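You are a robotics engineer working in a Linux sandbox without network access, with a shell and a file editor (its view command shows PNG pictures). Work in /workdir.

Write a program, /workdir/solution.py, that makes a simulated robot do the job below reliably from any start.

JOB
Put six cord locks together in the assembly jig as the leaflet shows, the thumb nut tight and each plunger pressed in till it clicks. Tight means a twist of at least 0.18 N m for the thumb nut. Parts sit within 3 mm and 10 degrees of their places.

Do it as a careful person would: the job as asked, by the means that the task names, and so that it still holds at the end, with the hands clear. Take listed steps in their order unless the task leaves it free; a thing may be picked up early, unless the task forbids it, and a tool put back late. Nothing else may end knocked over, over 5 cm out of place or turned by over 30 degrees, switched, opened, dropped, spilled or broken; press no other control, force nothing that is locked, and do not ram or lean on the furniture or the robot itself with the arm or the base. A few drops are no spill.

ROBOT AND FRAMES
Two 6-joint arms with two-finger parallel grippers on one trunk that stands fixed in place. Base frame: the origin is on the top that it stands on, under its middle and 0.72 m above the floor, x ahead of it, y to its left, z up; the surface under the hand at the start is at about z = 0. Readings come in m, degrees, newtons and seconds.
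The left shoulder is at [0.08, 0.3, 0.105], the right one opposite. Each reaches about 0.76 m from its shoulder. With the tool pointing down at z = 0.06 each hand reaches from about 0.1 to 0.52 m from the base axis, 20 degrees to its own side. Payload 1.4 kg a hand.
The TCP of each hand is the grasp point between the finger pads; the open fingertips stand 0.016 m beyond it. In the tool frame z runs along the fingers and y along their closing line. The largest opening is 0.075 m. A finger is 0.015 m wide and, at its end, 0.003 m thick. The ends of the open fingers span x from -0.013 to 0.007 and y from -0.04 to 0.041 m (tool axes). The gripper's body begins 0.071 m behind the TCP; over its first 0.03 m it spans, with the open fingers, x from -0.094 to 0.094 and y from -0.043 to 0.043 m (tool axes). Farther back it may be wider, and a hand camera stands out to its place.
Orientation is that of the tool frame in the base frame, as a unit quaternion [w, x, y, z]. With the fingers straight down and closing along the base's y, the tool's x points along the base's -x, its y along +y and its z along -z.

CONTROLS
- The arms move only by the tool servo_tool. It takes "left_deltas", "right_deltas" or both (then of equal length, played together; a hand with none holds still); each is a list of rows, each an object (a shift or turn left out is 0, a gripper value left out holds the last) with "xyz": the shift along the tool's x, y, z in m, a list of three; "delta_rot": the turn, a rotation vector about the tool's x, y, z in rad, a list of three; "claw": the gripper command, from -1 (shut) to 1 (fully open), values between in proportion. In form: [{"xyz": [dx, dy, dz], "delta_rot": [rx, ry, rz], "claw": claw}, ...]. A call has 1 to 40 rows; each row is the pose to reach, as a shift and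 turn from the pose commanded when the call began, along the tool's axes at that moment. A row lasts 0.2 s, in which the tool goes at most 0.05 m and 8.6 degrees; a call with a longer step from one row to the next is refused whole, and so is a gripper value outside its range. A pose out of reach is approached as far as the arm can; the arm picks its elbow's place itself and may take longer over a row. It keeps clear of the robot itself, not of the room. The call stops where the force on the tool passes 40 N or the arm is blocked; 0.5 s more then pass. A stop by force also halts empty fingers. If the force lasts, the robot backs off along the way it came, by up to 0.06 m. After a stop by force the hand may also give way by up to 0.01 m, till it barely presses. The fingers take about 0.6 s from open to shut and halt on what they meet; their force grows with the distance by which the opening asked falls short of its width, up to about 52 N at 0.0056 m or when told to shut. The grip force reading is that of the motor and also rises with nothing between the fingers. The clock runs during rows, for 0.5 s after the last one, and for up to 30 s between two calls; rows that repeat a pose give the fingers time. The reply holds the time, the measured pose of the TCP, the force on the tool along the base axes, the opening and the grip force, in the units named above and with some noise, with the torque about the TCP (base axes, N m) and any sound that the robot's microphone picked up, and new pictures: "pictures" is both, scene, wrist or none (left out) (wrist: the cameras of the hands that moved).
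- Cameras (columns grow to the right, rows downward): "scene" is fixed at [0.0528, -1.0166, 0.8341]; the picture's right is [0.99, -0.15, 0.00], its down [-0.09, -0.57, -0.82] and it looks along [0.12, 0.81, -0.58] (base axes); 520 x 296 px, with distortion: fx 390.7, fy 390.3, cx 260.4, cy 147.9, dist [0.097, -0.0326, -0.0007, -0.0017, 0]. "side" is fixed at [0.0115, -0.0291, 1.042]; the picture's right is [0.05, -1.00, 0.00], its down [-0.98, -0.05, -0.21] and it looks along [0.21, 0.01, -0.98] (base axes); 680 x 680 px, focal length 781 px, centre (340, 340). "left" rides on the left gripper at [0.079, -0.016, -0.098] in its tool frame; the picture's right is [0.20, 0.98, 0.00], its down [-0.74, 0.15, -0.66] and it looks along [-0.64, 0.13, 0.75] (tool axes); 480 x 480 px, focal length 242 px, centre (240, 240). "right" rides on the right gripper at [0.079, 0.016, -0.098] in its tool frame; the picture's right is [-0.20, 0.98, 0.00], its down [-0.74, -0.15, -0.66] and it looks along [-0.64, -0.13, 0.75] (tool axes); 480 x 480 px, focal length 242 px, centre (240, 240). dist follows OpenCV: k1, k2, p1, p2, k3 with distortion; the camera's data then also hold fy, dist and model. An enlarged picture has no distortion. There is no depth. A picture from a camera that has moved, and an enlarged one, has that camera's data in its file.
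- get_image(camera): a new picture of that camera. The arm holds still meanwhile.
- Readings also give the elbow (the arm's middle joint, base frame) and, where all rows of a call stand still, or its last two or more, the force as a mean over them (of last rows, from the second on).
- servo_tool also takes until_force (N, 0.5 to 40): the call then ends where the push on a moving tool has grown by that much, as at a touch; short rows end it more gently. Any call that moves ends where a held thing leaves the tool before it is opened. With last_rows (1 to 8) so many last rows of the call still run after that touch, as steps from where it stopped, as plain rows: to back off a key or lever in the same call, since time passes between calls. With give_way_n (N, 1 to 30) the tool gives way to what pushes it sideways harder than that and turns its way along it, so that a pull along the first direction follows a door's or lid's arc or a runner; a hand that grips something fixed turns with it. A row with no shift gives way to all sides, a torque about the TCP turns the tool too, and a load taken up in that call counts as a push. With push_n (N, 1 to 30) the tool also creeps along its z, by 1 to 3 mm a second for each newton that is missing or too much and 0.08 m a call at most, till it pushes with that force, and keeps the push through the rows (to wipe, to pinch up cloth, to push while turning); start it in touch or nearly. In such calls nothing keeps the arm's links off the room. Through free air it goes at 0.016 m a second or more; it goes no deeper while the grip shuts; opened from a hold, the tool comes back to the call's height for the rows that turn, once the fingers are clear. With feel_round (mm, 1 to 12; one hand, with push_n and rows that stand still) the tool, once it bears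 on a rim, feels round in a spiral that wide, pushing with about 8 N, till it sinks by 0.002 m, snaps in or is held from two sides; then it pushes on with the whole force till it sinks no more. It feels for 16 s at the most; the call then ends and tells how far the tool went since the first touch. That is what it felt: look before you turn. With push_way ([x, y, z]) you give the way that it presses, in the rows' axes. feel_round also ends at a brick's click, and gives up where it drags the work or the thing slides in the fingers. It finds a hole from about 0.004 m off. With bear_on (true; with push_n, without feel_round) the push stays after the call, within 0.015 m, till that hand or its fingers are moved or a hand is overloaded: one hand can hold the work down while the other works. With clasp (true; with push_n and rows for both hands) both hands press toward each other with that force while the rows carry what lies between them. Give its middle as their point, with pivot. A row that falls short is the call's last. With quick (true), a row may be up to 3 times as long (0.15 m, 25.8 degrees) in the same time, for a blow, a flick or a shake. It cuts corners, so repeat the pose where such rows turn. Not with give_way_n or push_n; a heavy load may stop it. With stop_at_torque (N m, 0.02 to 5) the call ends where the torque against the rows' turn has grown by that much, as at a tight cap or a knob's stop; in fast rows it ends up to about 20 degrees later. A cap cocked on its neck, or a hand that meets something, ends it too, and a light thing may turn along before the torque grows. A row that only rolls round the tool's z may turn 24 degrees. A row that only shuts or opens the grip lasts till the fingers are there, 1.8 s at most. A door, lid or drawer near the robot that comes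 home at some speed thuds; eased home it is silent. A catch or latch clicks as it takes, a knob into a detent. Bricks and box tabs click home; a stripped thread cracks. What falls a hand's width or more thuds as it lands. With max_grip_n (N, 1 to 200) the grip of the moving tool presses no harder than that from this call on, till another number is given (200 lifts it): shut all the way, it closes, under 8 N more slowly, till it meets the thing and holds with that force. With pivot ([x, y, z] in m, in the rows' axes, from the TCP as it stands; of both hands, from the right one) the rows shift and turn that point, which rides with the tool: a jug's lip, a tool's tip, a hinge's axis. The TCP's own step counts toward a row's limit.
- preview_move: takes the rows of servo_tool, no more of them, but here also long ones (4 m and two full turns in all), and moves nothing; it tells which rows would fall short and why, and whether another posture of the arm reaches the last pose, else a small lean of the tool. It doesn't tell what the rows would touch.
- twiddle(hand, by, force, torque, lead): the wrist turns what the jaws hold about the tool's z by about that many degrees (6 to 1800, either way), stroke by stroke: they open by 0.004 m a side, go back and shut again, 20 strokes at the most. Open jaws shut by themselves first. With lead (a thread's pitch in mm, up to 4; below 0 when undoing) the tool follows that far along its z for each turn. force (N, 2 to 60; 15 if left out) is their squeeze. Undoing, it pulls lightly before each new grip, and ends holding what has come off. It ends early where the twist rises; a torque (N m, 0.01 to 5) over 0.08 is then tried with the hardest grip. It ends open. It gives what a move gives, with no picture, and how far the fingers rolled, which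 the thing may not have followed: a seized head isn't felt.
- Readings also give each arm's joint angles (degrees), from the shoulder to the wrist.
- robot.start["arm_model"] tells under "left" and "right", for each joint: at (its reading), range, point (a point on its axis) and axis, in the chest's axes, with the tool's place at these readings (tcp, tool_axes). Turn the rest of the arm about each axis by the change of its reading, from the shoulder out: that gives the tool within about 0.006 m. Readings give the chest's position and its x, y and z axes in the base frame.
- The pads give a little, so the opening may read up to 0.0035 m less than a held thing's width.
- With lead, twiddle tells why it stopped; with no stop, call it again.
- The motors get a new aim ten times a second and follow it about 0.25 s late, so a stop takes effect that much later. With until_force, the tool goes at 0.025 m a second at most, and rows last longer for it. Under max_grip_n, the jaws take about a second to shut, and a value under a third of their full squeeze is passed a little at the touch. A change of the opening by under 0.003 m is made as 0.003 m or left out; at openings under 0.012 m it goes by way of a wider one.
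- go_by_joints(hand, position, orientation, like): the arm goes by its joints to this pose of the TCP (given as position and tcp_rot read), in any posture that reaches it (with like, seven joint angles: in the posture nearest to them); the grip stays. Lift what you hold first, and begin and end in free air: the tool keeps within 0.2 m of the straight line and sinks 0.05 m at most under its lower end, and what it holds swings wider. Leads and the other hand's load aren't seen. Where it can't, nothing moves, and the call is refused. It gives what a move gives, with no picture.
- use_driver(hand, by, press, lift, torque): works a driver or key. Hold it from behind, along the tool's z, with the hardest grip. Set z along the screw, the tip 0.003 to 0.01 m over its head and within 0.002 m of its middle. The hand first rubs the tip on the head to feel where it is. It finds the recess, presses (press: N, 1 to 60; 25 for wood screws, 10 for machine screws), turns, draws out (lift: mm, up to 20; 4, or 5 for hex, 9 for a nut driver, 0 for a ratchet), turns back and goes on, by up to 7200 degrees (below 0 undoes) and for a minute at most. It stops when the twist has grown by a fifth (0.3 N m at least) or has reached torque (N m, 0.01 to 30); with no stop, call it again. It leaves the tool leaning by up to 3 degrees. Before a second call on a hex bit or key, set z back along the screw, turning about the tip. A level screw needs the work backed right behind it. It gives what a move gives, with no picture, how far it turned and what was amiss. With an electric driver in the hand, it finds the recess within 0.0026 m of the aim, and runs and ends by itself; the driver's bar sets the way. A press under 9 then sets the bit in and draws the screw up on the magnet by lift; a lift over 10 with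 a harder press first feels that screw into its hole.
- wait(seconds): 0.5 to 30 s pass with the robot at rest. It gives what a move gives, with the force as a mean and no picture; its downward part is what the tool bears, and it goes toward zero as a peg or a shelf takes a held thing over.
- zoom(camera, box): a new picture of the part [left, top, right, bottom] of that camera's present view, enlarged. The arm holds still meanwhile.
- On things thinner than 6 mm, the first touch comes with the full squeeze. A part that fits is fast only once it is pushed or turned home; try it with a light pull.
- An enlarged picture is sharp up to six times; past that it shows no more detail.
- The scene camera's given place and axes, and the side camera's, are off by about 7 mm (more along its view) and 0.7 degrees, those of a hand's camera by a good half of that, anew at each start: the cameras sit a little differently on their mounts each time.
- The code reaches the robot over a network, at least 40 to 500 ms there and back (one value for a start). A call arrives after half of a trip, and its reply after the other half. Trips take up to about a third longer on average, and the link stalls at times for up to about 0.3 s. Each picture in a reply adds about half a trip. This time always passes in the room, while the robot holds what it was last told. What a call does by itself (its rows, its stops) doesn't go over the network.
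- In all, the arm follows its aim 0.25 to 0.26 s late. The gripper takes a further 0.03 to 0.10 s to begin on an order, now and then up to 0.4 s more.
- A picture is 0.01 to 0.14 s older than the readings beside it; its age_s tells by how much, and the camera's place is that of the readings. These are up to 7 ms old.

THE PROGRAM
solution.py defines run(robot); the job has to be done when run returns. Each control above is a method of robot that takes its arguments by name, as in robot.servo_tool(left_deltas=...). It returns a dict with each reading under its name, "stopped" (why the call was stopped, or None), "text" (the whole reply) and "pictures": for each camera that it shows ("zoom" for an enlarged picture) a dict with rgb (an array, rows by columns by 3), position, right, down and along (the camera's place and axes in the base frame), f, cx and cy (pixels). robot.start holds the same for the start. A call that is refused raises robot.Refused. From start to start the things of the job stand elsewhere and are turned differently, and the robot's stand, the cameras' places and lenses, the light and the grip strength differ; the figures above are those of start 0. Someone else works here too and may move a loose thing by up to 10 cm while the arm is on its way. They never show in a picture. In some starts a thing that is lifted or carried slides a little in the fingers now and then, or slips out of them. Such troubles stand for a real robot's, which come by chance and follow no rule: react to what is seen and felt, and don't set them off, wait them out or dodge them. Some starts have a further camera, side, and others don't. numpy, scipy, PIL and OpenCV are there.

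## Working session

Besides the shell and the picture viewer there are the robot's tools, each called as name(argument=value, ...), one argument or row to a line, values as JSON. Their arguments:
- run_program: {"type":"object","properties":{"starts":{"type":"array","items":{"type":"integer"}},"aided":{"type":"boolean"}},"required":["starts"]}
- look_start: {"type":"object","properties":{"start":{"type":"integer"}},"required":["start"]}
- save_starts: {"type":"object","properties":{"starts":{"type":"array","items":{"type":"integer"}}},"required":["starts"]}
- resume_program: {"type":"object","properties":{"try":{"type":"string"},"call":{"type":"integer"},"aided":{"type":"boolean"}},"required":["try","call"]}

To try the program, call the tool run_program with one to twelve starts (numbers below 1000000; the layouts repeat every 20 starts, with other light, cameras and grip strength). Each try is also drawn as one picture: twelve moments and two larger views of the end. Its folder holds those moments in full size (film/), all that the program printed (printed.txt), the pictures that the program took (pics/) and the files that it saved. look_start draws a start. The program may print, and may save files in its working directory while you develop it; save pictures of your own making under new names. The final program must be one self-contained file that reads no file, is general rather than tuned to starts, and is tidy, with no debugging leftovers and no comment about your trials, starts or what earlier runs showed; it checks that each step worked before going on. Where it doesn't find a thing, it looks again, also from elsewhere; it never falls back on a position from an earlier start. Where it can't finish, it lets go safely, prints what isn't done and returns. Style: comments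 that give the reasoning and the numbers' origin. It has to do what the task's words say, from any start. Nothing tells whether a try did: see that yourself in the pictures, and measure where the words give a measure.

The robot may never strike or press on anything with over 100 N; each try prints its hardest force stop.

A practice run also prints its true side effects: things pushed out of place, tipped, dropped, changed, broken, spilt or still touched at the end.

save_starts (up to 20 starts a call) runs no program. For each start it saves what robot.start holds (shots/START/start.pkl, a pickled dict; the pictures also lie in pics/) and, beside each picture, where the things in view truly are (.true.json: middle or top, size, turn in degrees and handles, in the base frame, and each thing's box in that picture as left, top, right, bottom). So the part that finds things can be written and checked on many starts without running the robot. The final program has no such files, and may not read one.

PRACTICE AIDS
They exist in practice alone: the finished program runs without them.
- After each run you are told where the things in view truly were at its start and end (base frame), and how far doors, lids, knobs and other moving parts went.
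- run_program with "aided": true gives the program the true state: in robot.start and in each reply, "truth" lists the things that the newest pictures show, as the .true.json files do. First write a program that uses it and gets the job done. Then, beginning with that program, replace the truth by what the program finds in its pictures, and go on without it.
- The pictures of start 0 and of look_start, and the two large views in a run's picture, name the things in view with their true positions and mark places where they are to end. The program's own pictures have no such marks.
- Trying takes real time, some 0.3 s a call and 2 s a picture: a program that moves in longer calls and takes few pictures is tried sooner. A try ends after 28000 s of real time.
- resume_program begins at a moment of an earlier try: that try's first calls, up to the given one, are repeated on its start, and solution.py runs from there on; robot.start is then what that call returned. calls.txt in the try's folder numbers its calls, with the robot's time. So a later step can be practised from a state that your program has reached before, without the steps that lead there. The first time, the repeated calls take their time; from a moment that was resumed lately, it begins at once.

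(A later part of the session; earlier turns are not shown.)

View /workdir/v/a.png

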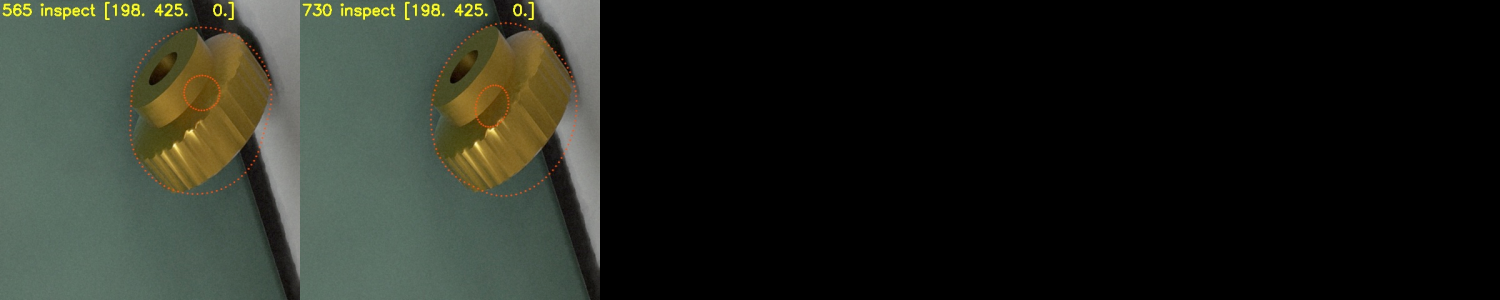

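```bash
cd /workdir && ls && wc -l src/*.py && df -h . | tail -1 && cat src/k_bench.py
```

```text
build.py
dev
exp
lg
mem.txt
mont.py
pics
runs
sc
shots
solution.py
src
src_bak_032
src_bak_035
src_bak_042
src_bak_044
src_bak_048
src_bak_052
src_bak_056
start0
tr
v
    19 src/a_head.py
   125 src/b_geometry.py
    55 src/c_body.py
   226 src/d_arm.py
   113 src/e_view.py
   242 src/f_calib.py
   121 src/g_shapes.py
   249 src/h_parts.py
   231 src/i_scene.py
   286 src/j_plan.py
   244 src/k_bench.py
   219 src/l_hands.py
   345 src/m_job.py
  2475 total
/dev/vda        252G   49G   34G  60% /
# ---------------------------------------------------------------------------------------------
# Looking round the bench
# ---------------------------------------------------------------------------------------------

# Postures of the left arm (the right one mirrors them) from which its half of the bench is seen
# from several sides. In them and between them it stays 95 mm above the bench and off the stands.
SURVEY = np.array([
    [8, -30, 38, -14, 20, -60], [-42, -10, 34, -6, 28, -74], [-4, -24, 36, -8, 26, -80],
    [-10, 22, 4, -24, 36, -90], [-42, 20, 0, -10, 42, -106], [-56, 40, -38, -6, 8, -52],
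    [-74, -2, 24, -8, 10, -54], [-68, -27, 27, -14, 4, 100], [-18, -22, 38, -14, -20, 62],
    [4, -12, 40, -44, -42, 108], [-58, -4, 22, -26, -18, 94], [-34, 38, -38, -6, -8, 110],
    [2, 24, -6, -10, -40, 88], [12, 18, -2, -14, -14, 80]]) * DEG


def fit_bar(views, blues, place, reach):
    """Moves the bar's pose so that its rims lie on the edges within so many pixels, in all views."""
    matches = []
    for view, blue in zip(views, blues):
        points, normals, _ = BAR.edges(view, place)
        pixels = view.pixels(carry(place, points))
        offsets, rise = steepest_rise(-smooth(blue, reach / 8), pixels, normals, reach)
        seen = pixels + offsets[:, None] * normals
        good = (rise > .8 / (reach + 8)) & (sample(view.open_part(3), seen) == 1)
        good &= (abs(points[:, :2]) > [17, 137]).any(1)
        matches.append((view, points[good], seen[good], normals[good]))

    def misfits(six):
        return np.concatenate([((view.pixels(carry(place @ nudge(six), points)) - seen) * normals).sum(1)
                               for view, points, seen, normals in matches]) / (reach / 4)

    return place @ nudge(solve(misfits, np.zeros(6), np.zeros(6), np.r_[[10 * DEG] * 3, 10, 10, 10], 5))


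def find_bar(views):
    """It mostly lies flat on the bench, but after a fall it may lie aslant on other things."""
    blues, found = [blueness(view) for view in views], []
    for height in (BAR_HEIGHT, BAR_TOP):
        blue = top_view(views, blues, map_points(2, height))
        found.append((*best_rectangle(blue, 1 - blue, 2, *np.ptp(BAR.points, axis=0)[:2]), height))
    if max(found)[0] < .2:
        raise Trouble("the keeper bar isn't to be seen")
    place = flat(*max(found)[1:])
    for reach in (24, 16, 12, 8, 5, 3):
        place = fit_bar(views, blues, place, reach)
    place = shift(1.7 * Z) @ place      # the full blue ends a little inside the far rims
    note('barfit', np.array(found)[:, 0], origin(place), place[2, :2] / DEG, yaw_of(place) / DEG)
    if carry(place, BAR.points)[:, 2].max() < BAR_HEIGHT + 3:
        return flat(*place[:2, 3], yaw_of(place), BAR_HEIGHT)
    return place


def specks(unlike):
    """How far each small spot stands out from what is around it. The mat shows through a spring."""
    rise = cv2.morphologyEx(smooth(np.minimum(unlike, .3), 1.8), cv2.MORPH_TOPHAT, np.ones((15, 15)))
    return cv2.dilate(rise * (rise == cv2.dilate(rise, disc(9))), disc(3))


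class Bench:
    """The two arms and what they know of the bench. One arm works while the other is parked."""

    def __init__(self, robot):
        self.robot = robot
        self.arms = [Arm(robot, hand) for hand in SIDE]
        self.calibration = self.scene = None
        self.surveys = 0
        self.stains = np.zeros(MAP_SIZE[::-1], bool)    # patches that turned out to be no part

    def make_way_for(self, arm):
        for other in self.arms:
            if other is not arm:
                self.park(other)

    def travel(self, arm, joints, gap=None, load=NO_LOAD, without=()):
        """The fingers make the way at the narrower of their present gap and the new one."""
        self.make_way_for(arm)
        if gap and gap < arm.gap - 3:
            arm.set_fingers(gap)
        arm.follow(plan_way(self.scene, self.scene.solids(without), arm, joints, arm.gap, load), gap)

    def park(self, arm):
        parked = PARKED * arm.mirror
        if abs(arm.joints - parked).max() > 4 * DEG:
            arm.follow(plan_way(self.scene, self.scene.solids(), arm, parked, arm.gap)
                       if self.scene else joint_steps(arm.joints, parked))

    def survey(self, fingertips=None):
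        """Pictures of the whole bench. Close-ups of the fingertips go into a dict, if one is given."""
        views = []
        self.surveys += 1       # each takes its close-ups from other postures than the last
        for arm in self.arms:
            self.make_way_for(None)
            for count, joints in enumerate(SURVEY * arm.mirror):
                arm.follow(joint_steps(arm.joints, joints), WIDEST, pictures='wrist')
                views.append(View(arm, arm.reply['pictures'][arm.hand]))
                if fingertips is not None and count % 2 == self.surveys % 2:
                    for side, mark in TIP_MARKS.items():
                        column, row = (views[-1].pixels(carry(views[-1].tool, mark))[0] - 40).round()
                        box = [int(edge) for edge in (column, row, column + 80, row + 80)]
                        fingertips.setdefault((arm, side), []).append(arm.view(box))
            arm.follow(joint_steps(arm.joints, PARKED * arm.mirror))
        for view in views:
            view.place()        # by the cameras' mounts as they are known now
        return views

    def get_bearings(self):
        fingertips = {}
        views = self.survey(fingertips)
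        note('SURVEY', self, views, fingertips)
        self.calibration = Calibration(self.arms, views, fingertips)
        self.calibration.fit()
        scene = Scene(self.calibration.fixtures)
        scene.add_bar(find_bar(views))
        scene.map_tall_things(views)
        self.scene = scene
        self.search(views, origin(self.arms[1].tool))
        if self.missing():      # it may have been moved meanwhile
            self.search(self.survey(), origin(scene.jig))

    def face(self, point, side):
        """Turns a hand's camera on a point, as nearly as can be from that side. Returns the arm."""
        for arm in self.arms:
            camera = arm.tool @ arm.mount()
            x, y, z = carry(inverse(camera), point)[0]
            in_picture = abs(x) < .8 * z and -.8 * z < y < -.28 * z     # clear above the fingers
            if in_picture and sight_cost(self.scene, camera[None], point, side)[0] < 10:
                return arm
        arm, joints = plan_look(self.scene, self.arms, point, side)
        self.travel(arm, joints, WIDEST)
        return arm

    def look(self, point, side=None):
        return self.face(point, side).close_up(point, 46)

    def look_round(self, point):
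        views = []
        for side in (None, *unit(np.array([[-1, 1, 1.2], [1, 1, 1.2], [1, -1, 1.2], [-1, -1, 1.2]]))):
            with suppress(Trouble):
                views.append(self.look(point, side))
        return views

    def missing(self):
        return [shape for shape, places in PLACES.items()
                if sum(part.shape is shape for part in self.scene.parts) < len(places)]

    def identify(self, point, reach):
        """The shape and pose of what lies near a point, and the share of its edges that fit.
        What shows far off the point, or on another floor than was thought, gets another look."""
        scene = self.scene
        for _ in range(3):
            floor = scene.floor(point)
            # On the keeper bar, a dark part stands out from the holes only when seen aslant.
            side = unit(Z + .6 * scene.jig[:3, 1]) if floor > POST_TOP else None
            view = self.look(np.r_[point[:2], floor + 7], side)
            shape, place, share = recognise(view, point, floor, reach, scene.credible)
            note('inspect', point, floor, shape and (shape.name, Part(shape, place).middle, tilt_of(place) // DEG, round(share, 2)), view=(view, shape, place))
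            sought, point = point, carry(place, shape.middle)[0] if shape else point
            if length((point - sought)[:2]) < 8 and scene.floor(point) == floor:
                break
        # Glare on the bar, or a seated ball, can have a plunger's colour, but not half of its edges.
        if shape is PLUNGER and share < .5 and floor > 8:
            return None, None, 0
        return shape, place, share

    def inspect(self, point, reach=12):
        """Looks closely for a missing part near a point, notes it, and tells whether it was there."""
        scene = self.scene
        try:
            shape, place, share = self.identify(point, reach)
        except Trouble:
            return False
        if shape is BALL and BALL in self.missing() and (share < .7 or tilt_of(place) > DEG):
            views = self.look_round(origin(place)) or [view]
            place = rolled_ball(views, origin(place))
            note('rolled', origin(place), tilt_of(place) / DEG, self.robot.near('ball', origin(place)), views=(views, BALL, place))
        if shape in self.missing():
            part = Part(shape, scene.off_walls(shape, place))
            if all(length((part.middle - other.middle)[:2]) > 6
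                   for other in scene.parts if other.shape is part.shape):
                scene.parts.append(part)
                return True
        return False

    def inspect_all(self, spots):
        for spot in spots:
            if self.missing():
                self.inspect(spot)

    def unexplained(self, marked):
        """Points in the marked patches (a 1 mm map) that no known thing accounts for."""
        points, left = map_points(1, 0)[marked], np.zeros(marked.shape, np.uint8)
        left[marked] = beside(self.scene.solids(), points).min(1) > 2.5
        depth = smooth(cv2.distanceTransform(left, cv2.DIST_L2, 5), 1)
        return map_points(1, 0)[(depth > 1.3) & (depth == cv2.dilate(depth, disc(9)))]

    def inspect_patches(self, marked, at):
        """Goes from patch to patch, one arm's side first, as long as parts are missing."""
        marked = marked & ~self.stains
        while self.missing() and len(spots := self.unexplained(marked)):
            at = min(spots, key=lambda spot: length(spot - at) + 300 * (spot[1] * at[1] < 0))
            apart = length(map_points(1, 0) - at)
            marked &= apart > 8
            if not self.inspect(at, 10):
                self.stains |= apart < 10

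    def search(self, views, near, everywhere=False):
        """Finds what is missing, the clearest patches first. Only the mat is searched from afar, so
        the tray's pockets and the jig, from tab to tab, are looked at from close by."""
        scene, points = self.scene, map_points(1, 4)
        x, y = points[..., 0], points[..., 1]
        unlike = least_unlike_mat(views, points)
        # The bench ends just behind the mast, so what runs off the near side of the map is the floor.
        beyond = np.logical_and.accumulate((unlike > .05) & (x < 10), axis=1)
        unlike *= (cv2.dilate(beyond.astype(np.uint8), disc(5)) == 0) & (length(points) > 58)
        scene.parts = [part for part in scene.parts if part.fitted or part.shape is BAR
                       or unlike[length(points - part.middle * [1, 1, 0]) < 6].max(initial=0) > .06]
        if BAR in self.missing():
            scene.add_bar(find_bar(views))
        unlike[unlike > .95] = 0
        aside = scene.off_tall_things(points)
        off_plates = (x > 118) | (abs(abs(y) - 300) > 125)
        likely = everywhere | (x > 10) & (x < 540) & off_plates
        self.inspect_patches((unlike > .085) & (aside > 20) & likely, near)
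        self.inspect_patches((specks(unlike) > (.018 if everywhere else .035)) & (aside > 3) & likely, near)
        self.inspect_all(carry(scene.fixtures['ball tray'], np.outer(TRAY_POCKETS, Y)))
        self.inspect_all(carry(scene.jig, [[0, -150, 0], [0, 150, 0]]))
        self.inspect_patches((unlike > .07) & (aside > (-4 if everywhere else 3)) & likely, near)
        self.inspect_all(carry(scene.jig, np.outer(np.linspace(-120, 120, 16), Y)))

    def comb(self):
        """The last resort: a new search, then close-ups all over the jig, the trays and the bar."""
        self.stains[:] = False
        self.search(self.survey(), origin(self.scene.jig), everywhere=True)
        spots = map_points(20, 0).reshape(-1, 3)
        solids = self.scene.solids([part for part in self.scene.parts if part.shape is not BAR])
        spots = spots[beside(solids, spots).min(1) < 12]
        self.inspect_all(sorted(spots, key=lambda spot: spot[0] < 118))     # the arms' plates last

    def find_again(self, part):
        """Looks for a part that was set down or lost: where it should be, then everywhere."""
        self.scene.parts.remove(part)
        if part.shape is BAR or not self.inspect(part.middle, 14):
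            self.search(self.survey(), part.middle)
        if part.shape not in self.missing():
            self.scene.parts[-1].failures = part.failures
```

```bash
cd /workdir && cat src/m_job.py
```

```text
# ---------------------------------------------------------------------------------------------
# The job
# ---------------------------------------------------------------------------------------------

MOUTH = SEAT + COLLAR       # the height of a seated ball's socket
KNURL = 38                  # fingertips at this height hold the nut all its way down the stud
# Where each kind of part is let go over its place: the yaws that fit, and heights with their costs.
RELEASES = {BALL: ((90, 270), ((SEAT + .5, 0), (SEAT + 3, 10))),      # a ball that drops may roll
            BAR: ((0, 180), ((BAR_TOP, 0),)),
            NUT: (range(0, 360, 15), ((STUD_TIP - 7, 0),)),
            SPRING: (range(90, 450, 15), ((MOUTH + .5, 0), (MOUTH + 2.5, 2))),
            PLUNGER: ((90, 270), ((MOUTH - 6, 0),))}
RESTS = {BALL: SEAT, BAR: BAR_TOP, NUT: STUD_TIP - 7, SPRING: SEAT - 3, PLUNGER: MOUTH - 6}
PATIENCE = 16       # so many things may go wrong before the next part is done


class Job(Bench):
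    def __init__(self, robot):
        super().__init__(robot)
        self.luck = np.random.default_rng(0)
        self.checks = {BALL: self.ball_sits, BAR: self.bar_sits, NUT: self.nut_sits,
                       SPRING: self.spring_sits, PLUNGER: self.plunger_sits}
        self.fasteners = {NUT: self.screw_down, PLUNGER: self.press_in}

    def do(self):
        patience, fewest = 3, np.inf
        while left := len(self.left_to_do()):
            if self.scene and left < fewest:
                patience, fewest = PATIENCE, left
            try:
                self.step()
                note('CHECKPOINT', self)
            except Trouble as trouble:
                note('TROUBLE', trouble)
                patience -= trouble.gravity
                if patience <= 0:
                    raise
                print(f'Having another go: {trouble}.')

    def step(self):
        """Works on the first thing in the leaflet that isn't done. The balls get a last look before
        the bar goes on; a bar that has fallen on them is laid aside for that."""
        if not self.scene:
            self.get_bearings()
            return
        verb, shape, station = self.left_to_do()[0]
        if verb == 'fasten':
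            self.fasten(self.fitted(shape)[station])
            return
        if shape is BAR and not any(map(self.scene.hides_balls, self.loose(BAR))):
            for ball in self.fitted(BALL).values():
                self.check_seat(ball)
        self.bring(shape)

    # -- the books --

    def parts(self, shape):
        return [part for part in self.scene.parts if part.shape is shape] if self.scene else []

    def loose(self, shape):
        return [part for part in self.parts(shape) if not part.fitted]

    def fitted(self, shape):
        return {part.station: part for part in self.parts(shape) if part.fitted}

    def vacant(self, shape):
        return [station for station in PLACES[shape] if station not in self.fitted(shape)]

    def left_to_do(self):
        return ([('fasten', shape, station) for shape in self.fasteners
                 for station, part in self.fitted(shape).items() if not part.fast]
                + [('fit', shape, station) for shape in PLACES for station in self.vacant(shape)])

    def seat(self, shape, station):
        return self.scene.jig @ flat(0, station, RELEASES[shape][0][0] * DEG, RESTS[shape])

    def has_arrived(self, part, station):
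        """Whatever went before, only a look decides whether a part is in its place."""
        with suppress(Trouble):
            if self.checks[part.shape](self.seat(part.shape, station), part):
                part.place, part.station = self.seat(part.shape, station), station
                return True
        return False

    def check_seat(self, part):
        if not self.has_arrived(part, part.station):
            part.station = None
            self.find_again(part)
            raise Trouble(f'a {part.shape.name} has left its place')

    # -- getting parts to the jig --

    def next_part(self, shape):
        if not self.loose(shape):
            self.comb()
        if not self.loose(shape):
            raise Trouble(f'no {shape.name} is to be found', PATIENCE / 2)
        return min(self.loose(shape), key=lambda part: 1000 * (part.failures // 2)
                   + min(length(part.middle - origin(arm.tool)) for arm in self.arms))

    def plan(self, part):
        """The next move toward the nearest vacant place; after failures others count too."""
        jig, (yaws, heights) = self.scene.jig, RELEASES[part.shape]
        strays = [other.middle for other in self.scene.parts if not other.fitted and other is not part]
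        places = sorted(self.vacant(part.shape), key=lambda y: length(carry(jig, y * Y)[0] - part.middle)
                        + 1000 * any(length((carry(jig, y * Y)[0] - stray)[:2]) < 18 for stray in strays))
        goals = [(jig @ flat(0, y, yaw * DEG, z), cost)
                 for y in places[:1 + int(part.failures)] for yaw in yaws for z, cost in heights]
        for _ in range(8):
            move = Transfer(self.scene, self.arms, part, goals, self.luck).plan()
            note('move', part.shape.name, part.middle, move.cost, move.arm.hand, move.last, part.place[2, :3])
            self.make_way_for(move.arm)
            ends = move.arm.joints_for(np.array([part.place, move.release]) @ move.grip)
            if all(map(move.arm.allows_posture, ends)):
                return move
        raise Trouble(f"the robot's body is in the way of the {part.shape.name}")

    def bring(self, shape):
        """Makes one move with one part, and finds out where that has left it."""
        part, hand = self.next_part(shape), None
        try:
            hand = Carry(self, part, self.plan(part))
            hand.pick()
            if hand.move.last:
                hand.insert()
            else:
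                hand.set_down()
        except Trouble:
            part.failures += 1
            if hand:
                with suppress(Trouble):
                    hand.give_up()
                self.account_for(hand)
            else:
                self.find_again(part)
            raise
        part.failures += 1 if hand.move.last else .25
        self.account_for(hand)
        if not part.fitted and (hand.move.last or part.failures > 4):
            raise Trouble(f"the {shape.name} hasn't stayed as it was put")

    def account_for(self, hand):
        part = hand.part
        station = round((inverse(self.scene.jig) @ hand.move.release)[1, 3])
        if hand.move.last and hand.picked_at is not None and self.has_arrived(part, station):
            part.fast = part.shape is PLUNGER and hand.arm.heard_click
            return
        self.find_again(part)
        # A spring that slipped may have dropped into any socket.
        if part.shape is SPRING and SPRING in self.missing():
            if any(self.has_arrived(part, station) for station in self.vacant(SPRING)):
                self.scene.parts.append(part)

    # -- checking that a part sits in its place --

    def stand_over(self, point, part, yaws=range(0, 360, 30)):
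        """Brings a hand upright over a point of the jig, best with its camera looking along it.
        Returns the arm and the pose in which its fingertips would be at the point."""
        yaws, choices = np.array(yaws) * DEG, []
        tools = flat(*point[:2], yaw_of(self.scene.jig) + yaws, point[2] + TIP) @ TOOL_DOWN
        for arm in self.arms:
            costs = (hand_cost(self.scene, self.scene.solids([part]), arm, tools, 0 * yaws)
                     + 6 * abs(np.cos(yaws)) + abs(arm.joints_for(tools) - arm.joints).max(1))
            choices += [(cost, arm, tool) for cost, tool in zip(costs, tools) if np.isfinite(cost)]
        for _, arm, tool in sorted(choices, key=lambda choice: choice[0])[:4]:
            with suppress(Trouble):
                self.travel(arm, arm.joints_for(raised(tool, 14)), 36)
                return arm, tool
        raise Trouble(f'no hand gets over the {part.shape.name}')

    def jig_view(self, arm, point):
        """A close-up of a point on the jig, set right by the jig's rims."""
        correction = self.calibration.locate(arm.view())
        view = arm.close_up(point, 42)
        view.camera = correction @ view.camera
        return view

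    def measure(self, arm, shape, place, reach):
        """How far a part in the jig is shifted from a pose (infinitely if it isn't seen), and how far
        turned. The jig holds it sideways, so what the picture leaves open is put down to its height."""
        view = self.jig_view(arm, carry(place, shape.middle)[0])
        found = match(view, shape, [place], reach, .3)[0][1]
        share, found = refine(view, shape, found, [10, 10, 20] if shape is BALL else [.01] * 3, .3)
        note('measure', share, origin(found) - origin(place), rotation_vector(found @ inverse(place)) / DEG, view=(view, shape, found))
        return (np.where(share > .4, origin(found) - origin(place), np.inf),
                rotation_vector(found @ inverse(place)))

    def ball_sits(self, seat, ball):
        """The pocket lets a ball's flats turn by 8 degrees. Two views aslant can outvote a doubtful one."""
        def looks_right(arm):
            off, turned = self.measure(arm, BALL, seat, 5)
            return length(off) < 2.5 and length(turned[:2]) < 5.5 * DEG and abs(turned[2]) < 10 * DEG

        sides = unit(Z + np.outer([.6, -.6], seat[:3, 1]))
        return (looks_right(self.stand_over(origin(seat) + COLLAR * Z, ball)[0])
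                or all(looks_right(self.face(origin(seat), side)) for side in sides))

    def bar_sits(self, seat, bar):
        view = self.stand_over(origin(seat) + 16 * Z, bar)[0].view()
        self.calibration.locate(view)
        share, found = refine(view, BAR, seat, [2, 2, 2], 1)
        note('bar', share, carry(found - seat, np.outer(PINS, Y)).ravel(), view=(view, BAR, found))
        return share > .4 and length(carry(found - seat, np.outer(PINS, Y))).max() < 3

    def nut_sits(self, seat, nut):
        """On the stud at any height, from just started to tight."""
        arm, _ = self.stand_over(origin(seat) + 16 * Z, nut)
        off, _ = self.measure(arm, NUT, raised(seat, -3), 7)
        return length(off[:2]) < 2 and abs(off[2]) < 6

    def spring_sits(self, seat, _):
        for side in (Z, unit(Z + .2 * seat[:3, 0]), unit(Z - .2 * seat[:3, 0])):
            mouth = origin(at_height(seat, MOUTH))
            view = self.jig_view(self.face(mouth, side), mouth)
            note('socket', coil_contrast(view, at_height(seat, SEAT)), view=(view, BALL, at_height(seat, SEAT)))
            if coil_contrast(view, at_height(seat, SEAT)) > .15:
                return True
        return False

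    def plunger_sits(self, seat, plunger):
        """A head that doesn't show clearly in its place may only be leaning, so the fingers feel for it."""
        def look():
            top = origin(seat) + PLUNGER_LENGTH * Z
            view = self.jig_view(self.stand_over(top, plunger)[0], top - 5 * Z)
            note('head', *head_height(view, seat), view=(view, PLUNGER, at_height(seat, head_height(view, seat)[0])))
            return head_height(view, seat)

        height, contrast = look()
        return (contrast > .4 and 19 < height < MOUTH - 4
                or self.stand_up(seat, plunger) and look()[0] < MOUTH - 2.5)

    def stand_up(self, seat, plunger):
        """A ball that has rolled in its pocket comes upright when its plunger is pinched both ways.
        Tells whether the fingers felt the plunger's round head both times."""
        def pinch(yaws):
            arm, tool = self.stand_over(origin(at_height(seat, PIN_TIP)), plunger, yaws)
            arm.reach(tool)
            arm.set_fingers(0, 45)
            note('pinch', arm.gap, origin(arm.tool) - origin(tool))
            felt = 10 < arm.gap < 13
            arm.set_fingers(36)
            arm.reach(raised(tool, HOVER))
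            return felt

        return pinch([90, 270]) and pinch([0, 180])

    # -- fastening --

    def fasten(self, part):
        try:
            self.fasteners[part.shape](part)
        finally:
            self.check_seat(part)

    def stroke(self, arm, nut):
        """Postures round the stud, clockwise from above, as far as the wrist and the room allow."""
        yaws = np.arange(0, 360, 7.5) * DEG
        joints = arm.joints_for(self.scene.jig @ flat(0, 0, yaws, KNURL + TIP) @ TOOL_DOWN)
        joints = joints[np.argsort(-joints[:, 5])]
        room = arm_room(self.scene, self.scene.solids([nut]), arm, joints, 36)
        blocked = (joint_room(joints) < 5 * DEG) | (room < 12)
        return max(np.split(joints, np.flatnonzero(blocked)), key=len)[1:]

    def screw_down(self, nut):
        """Runs the nut down with a light grip, which slips once it seats, and then tightens it."""
        arm = max(self.arms,
                  key=lambda arm: len(self.stroke(arm, nut)) - length(origin(arm.tool) - nut.middle) / 50)
        stroke = self.stroke(arm, nut)

        def grip_anew(squeeze):
            arm.set_fingers(36)
            arm.follow(stroke[abs(stroke[:, 5] - arm.joints[5]).argmin()::-1])
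            arm.settle(arm.tool_at(stroke[0]), .8)
            arm.set_fingers(0, squeeze)
            if not 22 < arm.gap < 28:
                raise Trouble("the thumb nut isn't on its stud")

        def runs_freely():
            grip_anew(14)
            for piece in np.array_split(stroke[1:], 2):
                arm.send(piece, stop_at_torque=.1)
                note('stroke', arm.twist, arm.gap, arm.stopped)
                if arm.stopped or arm.twist > .16:
                    return False
            return True

        def tightens():
            """The reading holds up to 0.12 N m of the joint's friction, so 0.38 leaves a margin over 0.18."""
            grip_anew(45)
            twists = []
            for joints in np.linspace(stroke[0], stroke[8], 25)[1:]:
                arm.send(joints[None])
                twists.append(arm.twist)
                note('tight', arm.joints[5] / DEG, twists[-1])
                if sum(twists[-2:]) / 2 > .38:
                    return True
            return False

        self.travel(arm, arm.joints_for(raised(arm.tool_at(stroke[0]), HOVER)), 36, without=[nut])
        arm.reach(arm.tool_at(stroke[0]))
        try:
            if not any(not runs_freely() and tightens() for _ in range(16)):
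                raise Trouble("the thumb nut doesn't get tight")
        finally:
            arm.set_fingers(36)
            arm.reach(raised(arm.tool, HOVER))
        nut.place = at_height(nut.place, BAR_TOP)
        if self.measure(arm, NUT, nut.place, 5)[0][2] > 3:
            raise Trouble("the thumb nut isn't down on the bar")
        nut.fast = True

    def press_in(self, plunger):
        """Presses on a plunger with the shut fingertips, a little harder each time, till it clicks.
        It lets off if the plunger leans away, before its ball can roll over."""
        arm, tool = self.stand_over(origin(plunger.place) + PLUNGER_LENGTH * Z, plunger)
        arm.set_fingers(0, 20)
        tool = inverse(self.calibration.locate(arm.view())) @ tool
        arm.settle(raised(tool, 5), 1)
        arm.heard_click, aim = False, raised(tool, -3)
        for force in range(0, 37, 3):
            joints = arm.joints_for(aim)
            arm.send((joints - force * give_under_push(joints))[None])
            drift = carry(arm.tool - tool, TIP * Z)[0] * [1, 1, 0]
            note('press', force, carry(arm.tool - tool, TIP * Z)[0], arm.force, arm.heard_click)
            if arm.heard_click or arm.stopped or length(drift) > 3.5:
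                break
            aim = shift(-drift) @ aim
        arm.send(arm.joints_for(np.array([tool, raised(tool, 14)])))
        plunger.fast = arm.heard_click
        if not plunger.fast:
            raise Trouble("the plunger hasn't clicked", 2)


def run(robot):
    job = Job(robot)
    try:
        job.do()
        print('All six cord locks are put together.')
    except Trouble as trouble:
        left = [f'{verb} the {shape.name} {station} mm along the jig'
                for verb, shape, station in job.left_to_do()]
        print(f"Stopped: {trouble}. Still to do: {', '.join(left)}.")
    for arm in job.arms * 4:    # an arm that is held up tries another way
        with suppress(Trouble):
            job.park(arm)
```

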